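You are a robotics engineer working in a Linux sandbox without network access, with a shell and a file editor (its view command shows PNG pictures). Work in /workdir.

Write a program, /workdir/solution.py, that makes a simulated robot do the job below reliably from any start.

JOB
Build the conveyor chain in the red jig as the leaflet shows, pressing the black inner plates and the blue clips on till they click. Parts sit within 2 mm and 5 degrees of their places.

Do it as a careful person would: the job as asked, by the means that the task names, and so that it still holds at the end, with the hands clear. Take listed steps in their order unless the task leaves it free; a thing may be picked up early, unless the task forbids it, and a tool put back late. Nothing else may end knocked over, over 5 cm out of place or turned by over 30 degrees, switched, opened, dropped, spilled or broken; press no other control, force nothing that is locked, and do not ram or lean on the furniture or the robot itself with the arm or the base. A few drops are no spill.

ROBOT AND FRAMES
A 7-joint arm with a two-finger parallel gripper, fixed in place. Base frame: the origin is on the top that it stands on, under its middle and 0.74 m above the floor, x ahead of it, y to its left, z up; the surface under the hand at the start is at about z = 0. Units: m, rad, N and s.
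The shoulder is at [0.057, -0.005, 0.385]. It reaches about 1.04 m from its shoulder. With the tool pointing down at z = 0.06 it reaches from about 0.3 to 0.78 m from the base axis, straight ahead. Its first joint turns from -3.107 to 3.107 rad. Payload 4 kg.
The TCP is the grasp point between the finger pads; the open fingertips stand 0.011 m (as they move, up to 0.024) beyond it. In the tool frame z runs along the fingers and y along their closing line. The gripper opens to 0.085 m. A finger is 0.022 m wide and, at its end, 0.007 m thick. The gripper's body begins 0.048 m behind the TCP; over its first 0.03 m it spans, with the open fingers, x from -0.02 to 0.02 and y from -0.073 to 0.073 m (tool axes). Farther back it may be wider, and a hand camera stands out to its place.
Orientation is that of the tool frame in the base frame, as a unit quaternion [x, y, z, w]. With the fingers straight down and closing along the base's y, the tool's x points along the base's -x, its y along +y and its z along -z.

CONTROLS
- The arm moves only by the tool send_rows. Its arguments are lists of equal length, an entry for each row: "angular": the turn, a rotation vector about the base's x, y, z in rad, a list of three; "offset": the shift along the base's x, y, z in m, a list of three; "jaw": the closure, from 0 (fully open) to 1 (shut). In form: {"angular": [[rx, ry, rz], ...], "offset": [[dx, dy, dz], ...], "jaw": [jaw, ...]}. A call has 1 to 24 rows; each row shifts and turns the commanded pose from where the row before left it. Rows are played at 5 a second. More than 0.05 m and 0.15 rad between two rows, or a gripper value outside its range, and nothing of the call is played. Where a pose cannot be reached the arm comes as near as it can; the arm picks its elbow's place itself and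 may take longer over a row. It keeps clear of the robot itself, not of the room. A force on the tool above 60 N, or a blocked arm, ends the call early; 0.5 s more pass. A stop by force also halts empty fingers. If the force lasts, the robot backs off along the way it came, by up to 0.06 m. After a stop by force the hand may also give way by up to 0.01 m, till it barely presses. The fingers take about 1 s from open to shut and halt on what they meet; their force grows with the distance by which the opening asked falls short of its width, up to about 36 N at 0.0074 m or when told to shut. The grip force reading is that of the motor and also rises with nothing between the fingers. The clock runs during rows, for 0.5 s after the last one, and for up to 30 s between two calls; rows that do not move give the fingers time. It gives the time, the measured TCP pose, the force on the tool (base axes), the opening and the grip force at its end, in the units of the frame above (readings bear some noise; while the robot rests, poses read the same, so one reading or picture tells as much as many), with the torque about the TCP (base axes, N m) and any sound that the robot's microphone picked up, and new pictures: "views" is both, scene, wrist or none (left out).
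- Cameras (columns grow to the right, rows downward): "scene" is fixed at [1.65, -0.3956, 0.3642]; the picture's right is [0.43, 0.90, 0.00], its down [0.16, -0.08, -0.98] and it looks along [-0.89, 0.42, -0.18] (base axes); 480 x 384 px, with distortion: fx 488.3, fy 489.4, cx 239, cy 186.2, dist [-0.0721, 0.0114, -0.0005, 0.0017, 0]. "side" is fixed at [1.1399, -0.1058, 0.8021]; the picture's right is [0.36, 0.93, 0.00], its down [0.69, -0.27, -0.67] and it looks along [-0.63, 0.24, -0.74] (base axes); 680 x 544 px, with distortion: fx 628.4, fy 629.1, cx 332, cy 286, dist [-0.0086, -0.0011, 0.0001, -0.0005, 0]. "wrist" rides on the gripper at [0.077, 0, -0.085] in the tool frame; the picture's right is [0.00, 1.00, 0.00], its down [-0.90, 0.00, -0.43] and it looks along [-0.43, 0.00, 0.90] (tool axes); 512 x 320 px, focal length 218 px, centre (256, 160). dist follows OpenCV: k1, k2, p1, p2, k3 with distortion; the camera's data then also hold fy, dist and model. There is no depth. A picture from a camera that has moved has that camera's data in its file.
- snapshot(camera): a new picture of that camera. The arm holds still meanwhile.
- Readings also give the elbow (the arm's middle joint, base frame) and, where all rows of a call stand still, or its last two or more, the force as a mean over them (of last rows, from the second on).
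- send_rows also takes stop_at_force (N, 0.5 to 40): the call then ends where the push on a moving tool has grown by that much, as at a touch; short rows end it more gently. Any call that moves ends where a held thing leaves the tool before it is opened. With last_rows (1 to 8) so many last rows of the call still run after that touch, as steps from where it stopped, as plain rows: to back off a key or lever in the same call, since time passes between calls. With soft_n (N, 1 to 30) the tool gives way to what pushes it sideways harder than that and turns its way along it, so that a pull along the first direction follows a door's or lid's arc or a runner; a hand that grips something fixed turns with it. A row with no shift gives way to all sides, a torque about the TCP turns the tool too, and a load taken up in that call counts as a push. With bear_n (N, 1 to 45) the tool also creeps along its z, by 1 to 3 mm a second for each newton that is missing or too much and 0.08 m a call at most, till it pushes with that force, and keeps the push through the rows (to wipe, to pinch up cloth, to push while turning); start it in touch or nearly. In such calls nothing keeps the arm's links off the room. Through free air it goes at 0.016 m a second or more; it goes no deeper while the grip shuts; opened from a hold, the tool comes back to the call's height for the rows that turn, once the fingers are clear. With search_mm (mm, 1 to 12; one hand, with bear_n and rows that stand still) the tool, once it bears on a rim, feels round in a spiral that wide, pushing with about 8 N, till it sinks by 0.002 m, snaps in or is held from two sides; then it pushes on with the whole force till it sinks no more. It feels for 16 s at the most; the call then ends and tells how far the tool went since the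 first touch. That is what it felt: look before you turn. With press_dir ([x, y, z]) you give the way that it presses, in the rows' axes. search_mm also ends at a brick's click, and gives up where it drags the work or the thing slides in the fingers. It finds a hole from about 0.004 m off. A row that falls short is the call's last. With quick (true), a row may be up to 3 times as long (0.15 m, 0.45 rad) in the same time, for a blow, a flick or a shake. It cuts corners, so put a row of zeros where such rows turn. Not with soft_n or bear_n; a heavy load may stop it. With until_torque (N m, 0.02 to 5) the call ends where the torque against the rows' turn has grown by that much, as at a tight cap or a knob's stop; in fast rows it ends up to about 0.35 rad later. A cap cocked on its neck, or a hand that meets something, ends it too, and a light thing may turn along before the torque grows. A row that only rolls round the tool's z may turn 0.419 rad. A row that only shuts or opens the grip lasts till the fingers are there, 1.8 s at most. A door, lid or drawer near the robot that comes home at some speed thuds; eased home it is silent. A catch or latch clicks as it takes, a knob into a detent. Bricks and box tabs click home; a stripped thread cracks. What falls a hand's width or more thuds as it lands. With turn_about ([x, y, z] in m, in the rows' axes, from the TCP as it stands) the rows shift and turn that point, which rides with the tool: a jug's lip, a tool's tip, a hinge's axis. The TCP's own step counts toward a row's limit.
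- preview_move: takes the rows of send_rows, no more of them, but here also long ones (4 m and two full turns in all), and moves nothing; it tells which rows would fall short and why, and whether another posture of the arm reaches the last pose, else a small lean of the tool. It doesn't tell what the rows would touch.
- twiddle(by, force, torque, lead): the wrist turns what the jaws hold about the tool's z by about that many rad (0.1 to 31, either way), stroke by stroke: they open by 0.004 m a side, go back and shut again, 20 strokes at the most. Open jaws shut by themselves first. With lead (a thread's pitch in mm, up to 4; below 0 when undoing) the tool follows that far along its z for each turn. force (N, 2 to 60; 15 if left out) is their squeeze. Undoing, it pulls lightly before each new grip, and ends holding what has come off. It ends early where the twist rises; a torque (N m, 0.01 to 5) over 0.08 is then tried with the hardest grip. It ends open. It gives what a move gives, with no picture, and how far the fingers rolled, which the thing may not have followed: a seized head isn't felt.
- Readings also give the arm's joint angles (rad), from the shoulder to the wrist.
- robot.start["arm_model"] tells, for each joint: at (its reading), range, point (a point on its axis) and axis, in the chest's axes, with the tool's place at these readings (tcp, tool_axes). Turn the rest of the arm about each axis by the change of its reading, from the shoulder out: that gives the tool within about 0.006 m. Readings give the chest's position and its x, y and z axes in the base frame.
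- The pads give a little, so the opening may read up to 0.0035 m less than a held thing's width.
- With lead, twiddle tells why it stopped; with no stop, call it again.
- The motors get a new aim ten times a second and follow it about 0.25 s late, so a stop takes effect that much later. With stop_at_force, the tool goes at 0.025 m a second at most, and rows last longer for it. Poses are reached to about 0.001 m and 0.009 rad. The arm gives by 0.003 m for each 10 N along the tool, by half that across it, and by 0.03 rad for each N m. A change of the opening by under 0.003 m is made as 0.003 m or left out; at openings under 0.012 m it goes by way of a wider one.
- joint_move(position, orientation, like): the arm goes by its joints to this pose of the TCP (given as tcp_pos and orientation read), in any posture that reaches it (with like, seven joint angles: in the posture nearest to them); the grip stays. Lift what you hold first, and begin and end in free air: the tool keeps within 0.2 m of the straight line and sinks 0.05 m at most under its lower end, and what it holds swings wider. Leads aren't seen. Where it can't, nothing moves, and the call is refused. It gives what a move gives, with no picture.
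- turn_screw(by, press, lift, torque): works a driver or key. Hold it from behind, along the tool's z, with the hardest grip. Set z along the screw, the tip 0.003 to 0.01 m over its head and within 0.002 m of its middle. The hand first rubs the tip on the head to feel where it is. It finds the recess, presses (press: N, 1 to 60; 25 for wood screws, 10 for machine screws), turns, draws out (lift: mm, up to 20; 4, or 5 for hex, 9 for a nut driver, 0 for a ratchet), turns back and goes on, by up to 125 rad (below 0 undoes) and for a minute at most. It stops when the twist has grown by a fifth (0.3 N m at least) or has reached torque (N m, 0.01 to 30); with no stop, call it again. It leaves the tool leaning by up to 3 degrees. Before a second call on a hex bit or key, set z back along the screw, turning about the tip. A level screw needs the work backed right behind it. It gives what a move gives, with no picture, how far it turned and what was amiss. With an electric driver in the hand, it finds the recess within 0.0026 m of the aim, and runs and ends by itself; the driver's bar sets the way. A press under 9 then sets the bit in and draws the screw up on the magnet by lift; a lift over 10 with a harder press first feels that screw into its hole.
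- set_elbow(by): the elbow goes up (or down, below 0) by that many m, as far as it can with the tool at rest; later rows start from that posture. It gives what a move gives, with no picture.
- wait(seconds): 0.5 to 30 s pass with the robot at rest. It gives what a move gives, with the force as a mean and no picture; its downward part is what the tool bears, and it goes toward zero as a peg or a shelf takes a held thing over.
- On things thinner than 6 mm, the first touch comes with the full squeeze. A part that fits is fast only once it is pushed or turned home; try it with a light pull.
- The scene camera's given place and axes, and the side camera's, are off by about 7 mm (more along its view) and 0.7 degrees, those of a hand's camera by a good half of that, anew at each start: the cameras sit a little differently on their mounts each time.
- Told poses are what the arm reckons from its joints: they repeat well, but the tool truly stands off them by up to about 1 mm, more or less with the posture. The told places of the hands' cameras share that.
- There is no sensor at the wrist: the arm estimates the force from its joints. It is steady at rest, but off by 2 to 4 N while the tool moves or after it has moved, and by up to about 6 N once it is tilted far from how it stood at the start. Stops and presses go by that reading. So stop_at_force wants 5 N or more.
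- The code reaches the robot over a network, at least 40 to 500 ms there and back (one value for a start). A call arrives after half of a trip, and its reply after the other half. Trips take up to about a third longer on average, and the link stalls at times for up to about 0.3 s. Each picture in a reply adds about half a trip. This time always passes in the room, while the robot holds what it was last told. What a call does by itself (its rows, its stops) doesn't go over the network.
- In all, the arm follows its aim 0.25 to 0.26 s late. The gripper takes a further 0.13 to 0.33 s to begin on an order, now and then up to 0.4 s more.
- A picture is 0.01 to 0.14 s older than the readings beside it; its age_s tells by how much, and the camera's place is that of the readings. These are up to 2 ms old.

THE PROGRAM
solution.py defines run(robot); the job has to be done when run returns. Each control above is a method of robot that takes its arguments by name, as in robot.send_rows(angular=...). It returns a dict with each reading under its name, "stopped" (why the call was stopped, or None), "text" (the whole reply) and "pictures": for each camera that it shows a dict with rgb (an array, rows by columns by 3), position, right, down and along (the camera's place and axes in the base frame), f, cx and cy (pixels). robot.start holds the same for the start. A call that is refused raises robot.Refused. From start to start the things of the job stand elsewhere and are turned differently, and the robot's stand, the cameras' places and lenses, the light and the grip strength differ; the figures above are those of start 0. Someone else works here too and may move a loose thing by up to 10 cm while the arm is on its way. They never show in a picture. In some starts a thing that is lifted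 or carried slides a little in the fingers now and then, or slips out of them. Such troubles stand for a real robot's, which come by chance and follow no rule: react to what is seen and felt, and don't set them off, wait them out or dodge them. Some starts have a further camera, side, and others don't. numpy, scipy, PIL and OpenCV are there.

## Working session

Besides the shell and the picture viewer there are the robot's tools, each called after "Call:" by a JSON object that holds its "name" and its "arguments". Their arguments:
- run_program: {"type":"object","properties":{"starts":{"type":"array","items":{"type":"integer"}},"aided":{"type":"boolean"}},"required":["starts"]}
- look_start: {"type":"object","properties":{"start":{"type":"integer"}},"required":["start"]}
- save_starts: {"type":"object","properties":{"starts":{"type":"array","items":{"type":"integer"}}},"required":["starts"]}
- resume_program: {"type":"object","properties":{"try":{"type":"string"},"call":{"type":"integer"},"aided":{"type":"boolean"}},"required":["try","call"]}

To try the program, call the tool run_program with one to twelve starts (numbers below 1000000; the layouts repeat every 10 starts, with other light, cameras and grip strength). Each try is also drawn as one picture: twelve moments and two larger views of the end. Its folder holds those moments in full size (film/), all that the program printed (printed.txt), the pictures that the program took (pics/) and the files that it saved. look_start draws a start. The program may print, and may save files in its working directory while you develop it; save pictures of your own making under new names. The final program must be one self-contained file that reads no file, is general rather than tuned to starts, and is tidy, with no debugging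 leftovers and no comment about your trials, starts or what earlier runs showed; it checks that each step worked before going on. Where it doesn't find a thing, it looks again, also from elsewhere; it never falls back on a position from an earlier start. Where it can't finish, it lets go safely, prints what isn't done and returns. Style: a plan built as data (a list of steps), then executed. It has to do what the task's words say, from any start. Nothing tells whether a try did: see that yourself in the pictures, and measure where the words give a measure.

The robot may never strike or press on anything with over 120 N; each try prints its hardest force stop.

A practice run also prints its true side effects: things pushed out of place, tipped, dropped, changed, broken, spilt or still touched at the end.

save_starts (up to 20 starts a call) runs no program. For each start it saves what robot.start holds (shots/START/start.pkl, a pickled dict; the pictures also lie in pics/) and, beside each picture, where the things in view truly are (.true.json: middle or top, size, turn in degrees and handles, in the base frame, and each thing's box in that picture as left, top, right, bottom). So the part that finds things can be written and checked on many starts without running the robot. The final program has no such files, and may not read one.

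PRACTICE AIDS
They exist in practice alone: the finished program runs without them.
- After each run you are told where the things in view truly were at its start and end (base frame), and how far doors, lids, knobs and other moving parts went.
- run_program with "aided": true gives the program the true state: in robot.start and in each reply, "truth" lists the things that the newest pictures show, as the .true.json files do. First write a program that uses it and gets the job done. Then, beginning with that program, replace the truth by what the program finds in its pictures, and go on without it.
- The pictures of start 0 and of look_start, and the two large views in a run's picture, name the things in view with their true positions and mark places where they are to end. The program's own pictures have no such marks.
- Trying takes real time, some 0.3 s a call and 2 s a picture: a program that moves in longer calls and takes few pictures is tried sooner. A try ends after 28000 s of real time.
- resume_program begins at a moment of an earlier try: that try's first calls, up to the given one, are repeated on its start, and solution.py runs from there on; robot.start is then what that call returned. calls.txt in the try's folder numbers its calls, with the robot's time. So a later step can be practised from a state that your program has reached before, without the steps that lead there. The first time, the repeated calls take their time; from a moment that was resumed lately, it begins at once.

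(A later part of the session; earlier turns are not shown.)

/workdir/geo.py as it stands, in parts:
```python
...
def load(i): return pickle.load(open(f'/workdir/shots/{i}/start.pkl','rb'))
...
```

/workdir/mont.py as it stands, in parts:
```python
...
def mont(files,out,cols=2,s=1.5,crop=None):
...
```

View /workdir/tmp/a.png

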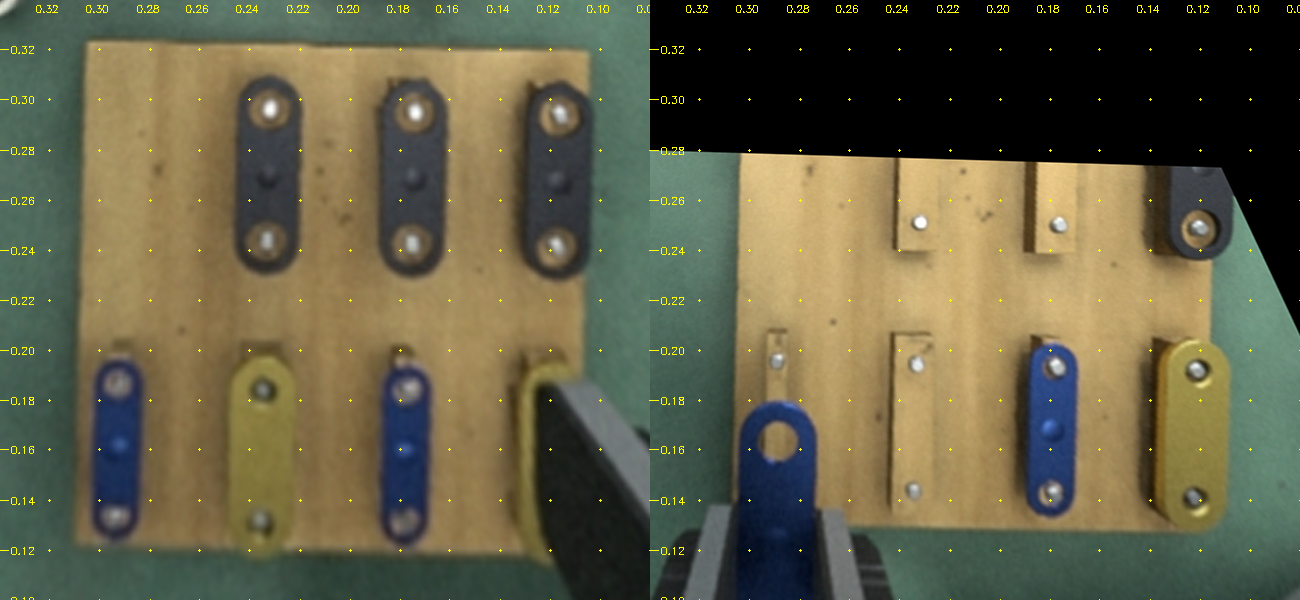

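View /workdir/tmp/b.png

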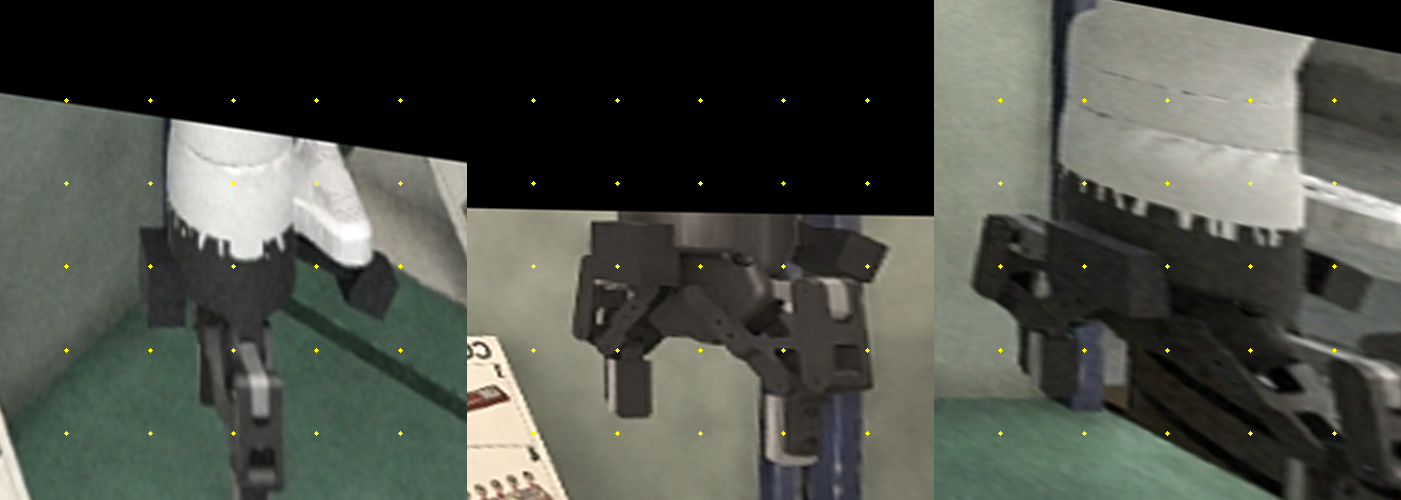

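```bash
cd /workdir; ls -la; cat xlib.py; cat geo.py; cat mont.py
```

```text
total 68
drwxr-xr-x  8 agent agent 4096 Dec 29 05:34 .
drwxr-xr-x 22 root  root  4096 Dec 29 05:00 ..
drwxr-xr-x  2 agent agent 4096 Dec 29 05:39 __pycache__
-rw-r--r--  1 agent agent 4905 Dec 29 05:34 dims.py
-rw-r--r--  1 agent agent 3572 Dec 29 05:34 dims2.py
-rw-r--r--  1 agent agent 1245 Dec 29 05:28 geo.py
-rw-r--r--  1 agent agent  525 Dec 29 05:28 mont.py
drwxr-xr-x  2 agent agent 4096 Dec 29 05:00 pics
drwxr-xr-x  7 agent agent 4096 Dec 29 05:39 runs
drwxr-xr-x 22 agent agent 4096 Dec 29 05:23 shots
-rw-r--r--  1 agent agent 3094 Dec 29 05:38 solution.py
drwxr-xr-x  3 agent agent 4096 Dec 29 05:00 start0
drwxr-xr-x  2 agent agent 4096 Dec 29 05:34 tmp
-rw-r--r--  1 agent agent 4274 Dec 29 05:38 xlib.py
import os, pickle, time, sys
import numpy as np
from scipy.spatial.transform import Rotation as Rot
np.set_printoptions(precision=4,suppress=True,linewidth=170)
def rz(a): c,s=np.cos(a),np.sin(a); return np.array([[c,-s,0],[s,c,0],[0,0,1.]])
def ry(a): c,s=np.cos(a),np.sin(a); return np.array([[c,0,s],[0,1.,0],[-s,0,c]])
def rx(a): c,s=np.cos(a),np.sin(a); return np.array([[1.,0,0],[0,c,-s],[0,s,c]])
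def hand(yaw,pitch=0.0):
    "camera side points along yaw; pitch>0 points the fingers toward that side"
    return rz(yaw)@np.diag([1.,-1,-1])@ry(pitch)
S=np.array([.06,0,.385]);L1,L2,L3=.4208,.3143,.3095
def ik(p,R,psi,flip=1):
    W=np.asarray(p)-L3*R[:,2];v=W-S;d=np.linalg.norm(v);n=v/d
    c=(d*d-L1*L1-L2*L2)/(2*L1*L2)
    if abs(c)>1: return None
    q4=np.arccos(c);a=(d*d+L1*L1-L2*L2)/(2*d);h=np.sqrt(max(L1*L1-a*a,0))
    up=np.array([0,0,1.])-n*n[2];up/=np.linalg.norm(up)
    E=S+a*n+h*(np.cos(psi)*up+np.sin(psi)*np.cross(up,n))
    u=(E-S)/L1;q1=np.arctan2(u[1],u[0]);q2=np.arccos(u[2]);R2=rz(q1)@ry(q2)
    f=R2.T@(W-E);q3=-np.arctan2(f[1],f[0]);R4=R2@rz(-q3)@ry(q4)
    M=R4.T@R@np.diag([-1.,-1,1])
    q6=flip*np.arccos(np.clip(M[2,2],-1,1));q5=-np.arctan2(flip*M[1,2],flip*M[0,2]);q7=-np.arctan2(flip*M[2,1],-flip*M[2,0])
    return np.array([q1,q2,q3,q4,q5,q6,q7])
def best(p,R):
    b=None
    for psi in np.arange(-1.2,1.21,0.1):
        for fl in (1,-1):
            q=ik(p,R,psi,fl)
            if q is None: return None
            c=psi**2+30*max(0,0.5-abs(q[5]))**2+30*max(0,abs(q[6])-2.3)**2+30*max(0,abs(q[4])-2.3)**2+30*max(0,abs(q[5])-1.8)**2+(0.5 if fl<0 else 0)
            if b is None or c<b[0]: b=(c,q)
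    return b[1]
class X:
    def __init__(s,robot):
        s.robot=robot;s.r=robot.start;s.log=[('start',dict(robot.start))];s.jaw=0.0
        s.p=np.array(s.r['tcp_pos']);s.R=Rot.from_quat(s.r['orientation']).as_matrix()
    def rep(s,tag,r):
        s.r=r;s.log.append((tag,dict(r)))
        e=(Rot.from_quat(r['orientation'])*Rot.from_matrix(s.R).inv()).as_rotvec()
        extra=[l for l in r['text'].split('\n') if l.split(':')[0] not in ('t','tcp_pos','orientation','ft_force','torque','finger_gap','gripper_force','joint angles','elbow','chest position','chest axes',"joints allow a turn about the tool's z of")]
        if tag!='go' or r['stopped'] or 'out of' in r['text']: print(tag,'z',r['tcp_pos'][2],'e',np.round((np.array(r['tcp_pos'])-s.p)*1000,1),np.round(e*1000),'F',r['ft_force'],r['torque'],'gap',r['finger_gap'],(r['stopped'] or '')[:40],[l[:200] for l in extra if not l.startswith(('stopped','mean'))] or '')
        if 0: print(tag,'t',r['t'],'p',r['tcp_pos'],'e',np.round((np.array(r['tcp_pos'])-s.p)*1000,1),np.round(e*1000),'F',r['ft_force'],'gap',r['finger_gap'],r['gripper_force'],'q',np.round(r['joint angles'],2),r['stopped'] or '',extra or '')
        return r
    def resync(s):
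        s.p=np.array(s.r['tcp_pos']);s.R=Rot.from_quat(s.r['orientation']).as_matrix()
    def go(s,p,R=None,jaw=None,views='none',tag='go',step=0.04,still=1,**kw):
        R=s.R if R is None else R
        if jaw is not None: s.jaw=jaw
        d=np.array(p)-s.p; w=Rot.from_matrix(R@s.R.T).as_rotvec()
        n=int(max(1,np.ceil(np.linalg.norm(d)/step),np.ceil(np.linalg.norm(w)/0.14)))
        z=[[0,0,0]]*still
        r=s.robot.send_rows(angular=[(w/n).tolist()]*n+z,offset=[(d/n).tolist()]*n+z,jaw=[s.jaw]*(n+still),views=views,**kw)
        s.p=np.array(p,float);s.R=R
        s.rep(tag,r)
        if 'out of reach' in r['text']: s.resync()
        elif r['stopped'] or 'bear_n' in kw: s.p[2]=r['tcp_pos'][2]
        return r
    def jm(s,p,R,tag='jm'):
        q=best(p,R);
        r=s.robot.joint_move(position=list(map(float,p)),orientation=Rot.from_matrix(R).as_quat().tolist(),like=q.tolist())
        s.p=np.array(p,float);s.R=R
        return s.rep(tag,r)
    def save(s): pickle.dump(s.log,open('log.pkl','wb'))

def J(g): return float(np.clip((0.0852-g)/0.0850,0,1))
def tip(g): return np.sqrt(.05715**2-(g/2-.0057)**2)-.033
def show(x,name):
    for t,r in x.log[::-1]:
        if r.get('pictures'):
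            print('    ',[(t['name'][:5],t['centre'],t['yaw'],t['tilt']) for t in r['truth'] if any(n in t['name'] for n in name.split()) and abs(t['centre'][1]-.184)<.02 and t['centre'][0]>.35]);return
import pickle,cv2,numpy as np
def load(i): return pickle.load(open(f'/workdir/shots/{i}/start.pkl','rb'))
def proj(p,X):
    X=np.asarray(X,float)-p['position']
    x,y,z=X@p['right'],X@p['down'],X@p['along']
    x=x/z;y=y/z
    if 'dist' in p:
        k1,k2,p1,p2,k3=p['dist'];r2=x*x+y*y;g=1+k1*r2+k2*r2**2+k3*r2**3
        x,y=x*g+2*p1*x*y+p2*(r2+2*x*x),y*g+p1*(r2+2*y*y)+2*p2*x*y
    return np.stack([p['cx']+p['f']*x,p['cy']+p.get('fy',p['f'])*y],-1)
def ortho(p,z,x0,x1,y0,y1,res,grid=0.05,img=None):
    xs=np.arange(x1,x0,-res);ys=np.arange(y1,y0,-res)
    X=np.stack(np.broadcast_arrays(xs[:,None],ys[None,:],z),-1)
    uv=proj(p,X).astype(np.float32)
    im=cv2.remap(np.ascontiguousarray(p['rgb'][...,::-1]),uv[...,0],uv[...,1],cv2.INTER_CUBIC)
    if grid:
        for x in np.arange(np.ceil(x0/grid)*grid,x1,grid):
            r=int((x1-x)/res);cv2.line(im,(0,r),(8,r),(0,255,255),1);cv2.putText(im,'%.2f'%x,(10,r+4),0,0.35,(0,255,255),1)
            for y in np.arange(np.ceil(y0/grid)*grid,y1,grid):
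                c=int((y1-y)/res);cv2.circle(im,(c,r),1,(0,255,255),-1)
        for y in np.arange(np.ceil(y0/grid)*grid,y1,grid):
            c=int((y1-y)/res);cv2.putText(im,'%.2f'%y,(c-14,12),0,0.33,(0,255,255),1)
    return im
import sys,cv2,numpy as np
def mont(files,out,cols=2,s=1.5,crop=None):
    ims=[]
    for f in files:
        i=cv2.imread(f) if isinstance(f,str) else f
        if crop: i=i[crop[1]:crop[3],crop[0]:crop[2]]
        i=cv2.resize(i,None,fx=s,fy=s,interpolation=cv2.INTER_CUBIC)
        if isinstance(f,str): cv2.putText(i,f.split('/')[-1],(3,14),0,0.5,(0,255,255),1)
        ims.append(i)
    while len(ims)%cols: ims.append(ims[0]*0)
    cv2.imwrite(out,np.vstack([np.hstack(ims[i:i+cols]) for i in range(0,len(ims),cols)]))
```

```bash
cd /workdir; cat solution.py; cat dims.py; ls runs/*; ls shots/0 shots/0/pics
```

```text
import sys; sys.path.insert(0,'/workdir')
from xlib import *
def jig(s,z,dx=0,dy=0): return np.array([0.5003+s+dx,0.1840-0.0018*s+dy,z])
def run(robot):
    x=X(robot)
    def pick(p,yaw,pitch,g,zt,opn=0.02):
        "tip corner at height zt; returns tcp minus part origin in yaw frame"
        R=hand(yaw,pitch);T=tip(g)
        z=zt+T*np.cos(pitch)+0.011*abs(np.sin(pitch));dx=-(T-0.004)*np.sin(pitch)
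        t=np.array([p[0],p[1],z])+rz(yaw)@[dx,0,0]
        x.go([x.p[0],x.p[1],0.11])
        x.go([t[0],t[1],0.11],R,jaw=J(min(.085,g+opn)))
        x.go(t);x.go(t,jaw=1.0,still=3,tag='grip');x.go([t[0],t[1],0.11],views='wrist')
        return np.array([dx,0,z-p[2]])
    def put(o,s,yaw,pitch,ztop,zseat,g,offs=((0,0),),F=8,name='link'):
        R=hand(yaw,pitch);o=rz(yaw)@o
        x.go(jig(s,0.075)+o,R)
        for dx,dy in offs:
            x.go(jig(s,0.06,dx,dy)+o,step=0.01)
            x.go(jig(s,ztop+0.003,dx,dy)+o,views='wrist')
            x.go(jig(s,zseat-0.004,dx,dy)+o,stop_at_force=F,still=0,step=0.003,tag='touch %s %s'%(dx,dy),views='wrist')
            print('     part bottom at',round((x.r['tcp_pos'][2]-o[2])*1000,1))
        x.go(x.p,jaw=J(g+0.008),still=3)
        x.go([x.p[0],x.p[1],0.11],views='wrist');show(x,name)
    def press(s,z):
        x.go(jig(s,0.11),hand(0),jaw=1.0,still=4)
        x.go(jig(s,z+0.024+0.006))
        x.go(jig(s,z+0.024-0.004),stop_at_force=6,still=0,step=0.002,tag='ptouch',views='wrist')
        for f in (10,15,20,25,30,35,40,45):
            r=x.go(x.p,bear_n=f,still=5,tag='bear %d'%f)
            if 'click' in r['text']: break
        x.go(jig(s,0.11),views='wrist')
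    try:
        x.jm([0.45,0.05,0.12],hand(0))
        o=pick([.4141,.0465,0],np.radians(-4),0,.025,0.0005);put(o,-.05,0,0,.017,.012,.025)
        o=pick([.7153,.0175,0],np.radians(73),0,.025,0.0005);put(o,.05,0,0,.017,.012,.025)
        o=pick([.7876,.1083,0],np.radians(10),0.25,.065,0.006)
        put(o,0,np.pi/2,0.25,.052,.0165,.065,((0,0),(.001,0),(-.001,0),(0.002,0),(0,-.001),(0,.001),(0,0)))
        o=pick([.747,.3125,0],0,0.25,.025,0.0005)
        put(o,-.1,0,0.25,.052,.0165,.025)
        o=pick([.5501,.2976,0],0,0,.023,0.003)
        put(o,-.025,0,0,.052,.0205,.023,((0,0),(0,.001),(0,-.001),(0,.002),(0,0)),name='roll')
        for p,s in (([.3955,.2695,0],.025),([.346,.3405,0],-.075),([.5895,.371,0],-.125)):
            o=pick(p,0,0,.023,0.003);put(o,s,0,0,.052,.0205,.023,name='roll')
        o=pick([.2749,.2325,.018],-.025,0,.025,0.012)
        put(o,0,0,0,.052,.0365,.025,((0,0),(0,.001),(0,-.001),(0,0)),name='inner');press(0,.0405)
        o=pick([.2735,.178,.018],-.025,-0.15,.025,0.012)
        put(o,-.1,0,-0.15,.052,.0365,.025,name='inner');press(-.1,.0405)
        o=pick([.169,.2354,.018],-.025,-0.25,.025,0.012)
        put(o,-.05,0,-0.25,.052,.0405,.025,((0,0),(0,.001),(0,-.001),(0,0)),name='outer')
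        o=pick([.1707,.2903,.018],-.025,0,.019,0.0165)
        put(o,-.05,0,0,.052,.0445,.019,((0,0),(0,.001),(0,-.001),(0,0)),name='clip');press(-.05,.0465)
        show(x,'link roll inner outer clip')
    finally: x.save()
import pickle,cv2,numpy as np
from scipy.optimize import least_squares
from scipy.spatial.transform import Rotation as Rot
from scipy.ndimage import map_coordinates, gaussian_filter1d
from xlib import rz
log=pickle.load(open('runs/004_start0/log.pkl','rb'))
V=[r['pictures']['wrist'] for t,r in log if 'wrist' in r.get('pictures',{})]
def cam(p,h):
    R=np.stack([p['right'],p['down'],p['along']],1);u,_,vt=np.linalg.svd(R);R=u@vt
    return p['position']+R@h[:3],R@Rot.from_rotvec(h[3:6]).as_matrix(),p['f']*(1+h[6])
def proj(c,X):
    Y=(X-c[0])@c[1];return np.array([255.5,159.5])+c[2]*Y[:,:2]/Y[:,2:]
def seg(a,b,n,N):
    t=np.linspace(0.1,0.9,n)[:,None];return np.array(a)*(1-t)+np.array(b)*t,np.tile(N,(n,1))
def rect(cx,hx,hy,n=(6,24),sg=1):
    o=[seg([cx+hx,-hy],[cx+hx,hy],n[0],[1,0]),seg([cx-hx,-hy],[cx-hx,hy],n[0],[-1,0]),seg([cx-hx,hy],[cx+hx,hy],n[1],[0,1]),seg([cx-hx,-hy],[cx+hx,-hy],n[1],[0,-1])]
    return np.vstack([a for a,b in o]),sg*np.vstack([b for a,b in o]).astype(float)
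def circ(cx,r,n=24,sg=1):
    a=np.arange(n)*2*np.pi/n;N=np.stack([np.cos(a),np.sin(a)],1);return N*r+[cx,0],N*sg
def prism(PN,lo,hi,eye,ref=None):
    P,N=PN;face=((eye[:2]-P)*N).sum(1)>0
    return np.c_[P,np.where(face,lo,hi)],np.c_[-N[:,1],N[:,0],0*N[:,0]],face
def measure(img,u,n,w):
    s=np.arange(-w-1.5,w+1.51,0.25)
    q=u[:,None]+s[None,:,None]*n[:,None]
    t=np.c_[-n[:,1],n[:,0]]
    pr=sum(np.stack([map_coordinates(img[...,k],[(q+d*t[:,None])[...,1],(q+d*t[:,None])[...,0]],order=1,mode='nearest') for k in range(3)],-1) for d in(-1,0,1))/3
    g=np.linalg.norm(gaussian_filter1d(pr,2.4,axis=1,order=1,mode='nearest'),axis=2)[:,5:-5]*4;s=s[5:-5]
    k=g[:,1:-1].argmax(1)+1;i=np.arange(len(u));a,b,c=g[i,k-1],g[i,k],g[i,k+1]
    ok=(b>=a)&(b>=c)&(b>6)
    return s[k]+0.25*np.clip(0.5*(a-c)/(a-2*b+c-1e-9),-1,1),ok
def finger(u): return (u[:,1]>188)&((np.abs(u[:,0]-256)>68)|(u[:,1]>300))|(u[:,0]<4)|(u[:,0]>507)|(u[:,1]<4)
def solve(model,names,x0,views,free,sched=(6,4,2.5,2,1.5,1.5),pri=None):
    x=dict(x0)
    for w in sched:
        obs=[]
        for v in views:
            c,P,T,use,lab=model(x,v)
            u=proj(c,P);t=proj(c,P+1e-4*T)-u;t/=np.linalg.norm(t,axis=1)[:,None];n=np.c_[t[:,1],-t[:,0]]
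            d,ok=measure(V[v]['rgb'].astype(float),u,n,w);ok&=use&~finger(u)
            obs.append((v,u+d[:,None]*n,n,ok,lab))
        def res(y,split=False):
            xx=dict(x);xx.update(zip(free,y));o=[]
            for v,m,n,ok,lab in obs:
                c,P,*_=model(xx,v);o.append(((proj(c,P)-m)*n).sum(1)[ok])
            if split: return o
            if pri: o.append(np.array([(xx[k]-x0[k])/s*0.3 for k,s in pri.items()]))
            return np.concatenate(o)
        s=least_squares(res,[x[k] for k in free],loss='cauchy',f_scale=0.3 if w<3 else 1,x_scale=1e-3);x.update(zip(free,s.x))
    r=res(s.x,True)
    print('rms',[round(float(np.median(np.abs(a))*1.48),2) for a in r],[len(a) for a in r])
    print({k:round(float(x[k])*1000,2) for k in free})
    return x,obs
H=['h%d'%i for i in range(7)]
def view(x,v):
    c=cam(V[v],np.array([x[k] for k in H]));return (c[0]+np.array([x.get('d%d%s'%(v,a),0) for a in 'xyz']),c[1],c[2])
def local(x,v):
    c=view(x,v);R=rz(x['yaw']);return (R.T@(c[0]-[x['x'],x['y'],x['z']]),R.T@c[1],c[2])
def jig(x,v):
    c=local(x,v);e=c[0]
    o=[prism(rect(0,x['A'],x['B'],(6,60)),0,x['H'],e),prism(rect(0,x['a'],x['b'],(6,60)),x['H'],x['H']+x['t'],e)]
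    o+=[prism(rect(s*x['pc'],x['pa'],x['pb'],(8,20),-1),x['H'],x['H']+x['t'],e) for s in(1,-1)]
    use=[np.ones(len(o[0][0]),bool)]+[~a[2] for a in o[1:]]
    t=prism(rect(0,x['A'],x['B'],(6,60)),x['H'],x['H'],e);o.append(t);use.append(t[2]&(np.abs(e[1])>0.06)&(np.abs(t[1][:,0])>0.5))
    return c,np.vstack([a[0] for a in o]),np.vstack([a[1] for a in o]),np.concatenate(use),None
def draw(model,x,obs,out,s=2,cols=3,crop=None):
    ims=[]
    for v,m,n,ok,_ in obs:
        im=cv2.resize(V[v]['rgb'][...,::-1],None,fx=s,fy=s,interpolation=cv2.INTER_CUBIC);c,P,T,use,_=model(x,v)
        for p,o,us in zip(proj(c,P),ok,use):
            if us and abs(p).max()<1e3: cv2.circle(im,tuple(((p+.5)*s).astype(int).tolist()),1,(0,255,255) if o else (255,0,255),-1)
        ims.append(im)
    from mont import mont;mont(ims,out,cols,1,crop and [a*s for a in crop])
if __name__=='__main__':
    x0=dict(x=.503,y=.184,z=0,yaw=0,A=.155,B=.03,H=.012,a=.144,b=.022,t=.004,pc=.05,pa=.038,pb=.013,**{k:0 for k in H})
    x,obs=solve(jig,None,x0,[1],['x','y','yaw'],(12,8,4))
    views=list(range(1,12))
    x,obs=solve(jig,None,x,views,['x','y','yaw']+H[:6],(12,8,6,4))
    D=['d%d%s'%(v,a) for v in views for a in 'xyz'];x.update({k:0 for k in D})
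    x,obs=solve(jig,None,x,views,['x','y','z','yaw']+H[:6]+'A B H a b t pc pa pb'.split()+D,(5,3,2,1.5),{k:3e-4 for k in D})
    pickle.dump(x,open('tmp/jig.pkl','wb'))
    draw(jig,x,[obs[i] for i in(0,1,4,6,8,10)],'tmp/a.png',1.3)
runs/002_start8:
pics

runs/003_start0:
calls.txt
film
film.png
log.pkl
pics
printed.txt
solution.py

runs/004_start0:
calls.txt
film
film.png
log.pkl
pics
printed.txt
solution.py

runs/005_start0:
calls.txt
film
film.png
log.pkl
pics
printed.txt
solution.py

runs/006_start0:
calls.txt
film
film.png
log.pkl
pics
printed.txt
solution.py
shots/0:
pics
start.pkl

shots/0/pics:
000_scene.json
000_scene.png
000_scene.true.json
000_side.json
000_side.png
000_side.true.json
000_wrist.json
000_wrist.png
000_wrist.true.json
```

View /workdir/start0/pics/000_side.png

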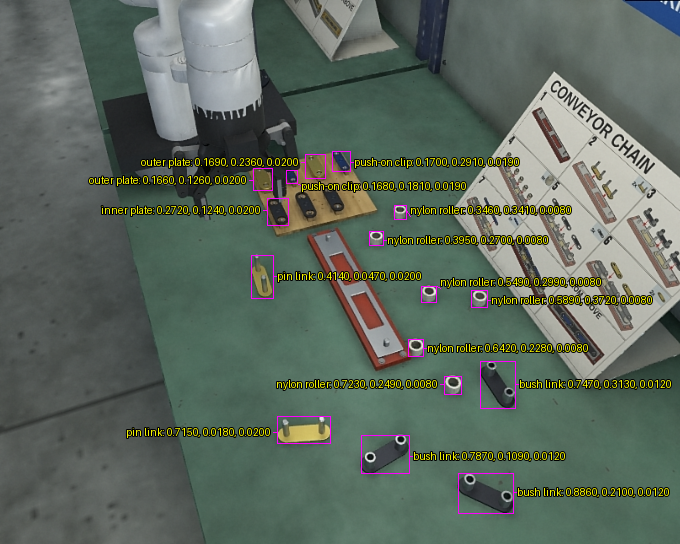

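```bash
cd /workdir; python -c "
from mont import mont
mont([f'shots/{i}/pics/000_side.png' for i in range(10)],'tmp/a.png',4,0.72)
mont([f'shots/{i}/pics/000_wrist.png' for i in range(20)],'tmp/b.png',4,0.9)
"; python -c "
import json;t=json.load(open('/workdir/shots/0/pics/000_side.true.json'));print(json.dumps(t)[:1500])"
```

```text
{"time_s": 0.0, "things": [{"name": "pin link", "centre": [0.414, 0.047, 0.02], "size": [0.075, 0.025, 0.04], "yaw": 176.0, "tilt": 0, "foot_top_z": [0.0, 0.04], "box": [251, 255, 273, 298]}, {"name": "outer plate", "centre": [0.166, 0.126, 0.02], "size": [0.075, 0.025, 0.004], "yaw": -1.0, "tilt": 0, "foot_top_z": [0.018, 0.022], "box": [253, 168, 272, 190]}, {"name": "pin link", "centre": [0.715, 0.018, 0.02], "size": [0.075, 0.025, 0.04], "yaw": -107.0, "tilt": 0, "foot_top_z": [0.0, 0.04], "box": [277, 416, 330, 443]}, {"name": "outer plate", "centre": [0.169, 0.236, 0.02], "size": [0.075, 0.025, 0.004], "yaw": -1.0, "tilt": 0, "foot_top_z": [0.018, 0.022], "box": [305, 154, 325, 178]}, {"name": "bush link", "centre": [0.747, 0.313, 0.012], "size": [0.075, 0.025, 0.024], "yaw": 0.0, "tilt": 0, "foot_top_z": [0.0, 0.024], "box": [480, 361, 515, 408]}, {"name": "bush link", "centre": [0.787, 0.109, 0.012], "size": [0.075, 0.025, 0.024], "yaw": 100.0, "tilt": 0, "foot_top_z": [0.0, 0.024], "box": [361, 435, 409, 473]}, {"name": "bush link", "centre": [0.886, 0.21, 0.012], "size": [0.075, 0.025, 0.024], "yaw": 41.0, "tilt": 0, "foot_top_z": [0.0, 0.024], "box": [458, 473, 513, 513]}, {"name": "nylon roller", "centre": [0.395, 0.27, 0.008], "size": [0.023, 0.023, 0.016], "yaw": -117.0, "tilt": 0, "foot_top_z": [0.0, 0.016], "box": [369, 231, 383, 245]}, {"name": "nylon roller", "centre": [0.346, 0.341, 0.008], "size": [0.023, 0.023, 0.016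], "yaw": -15.0, "tilt": 0, "foot_top_z
```

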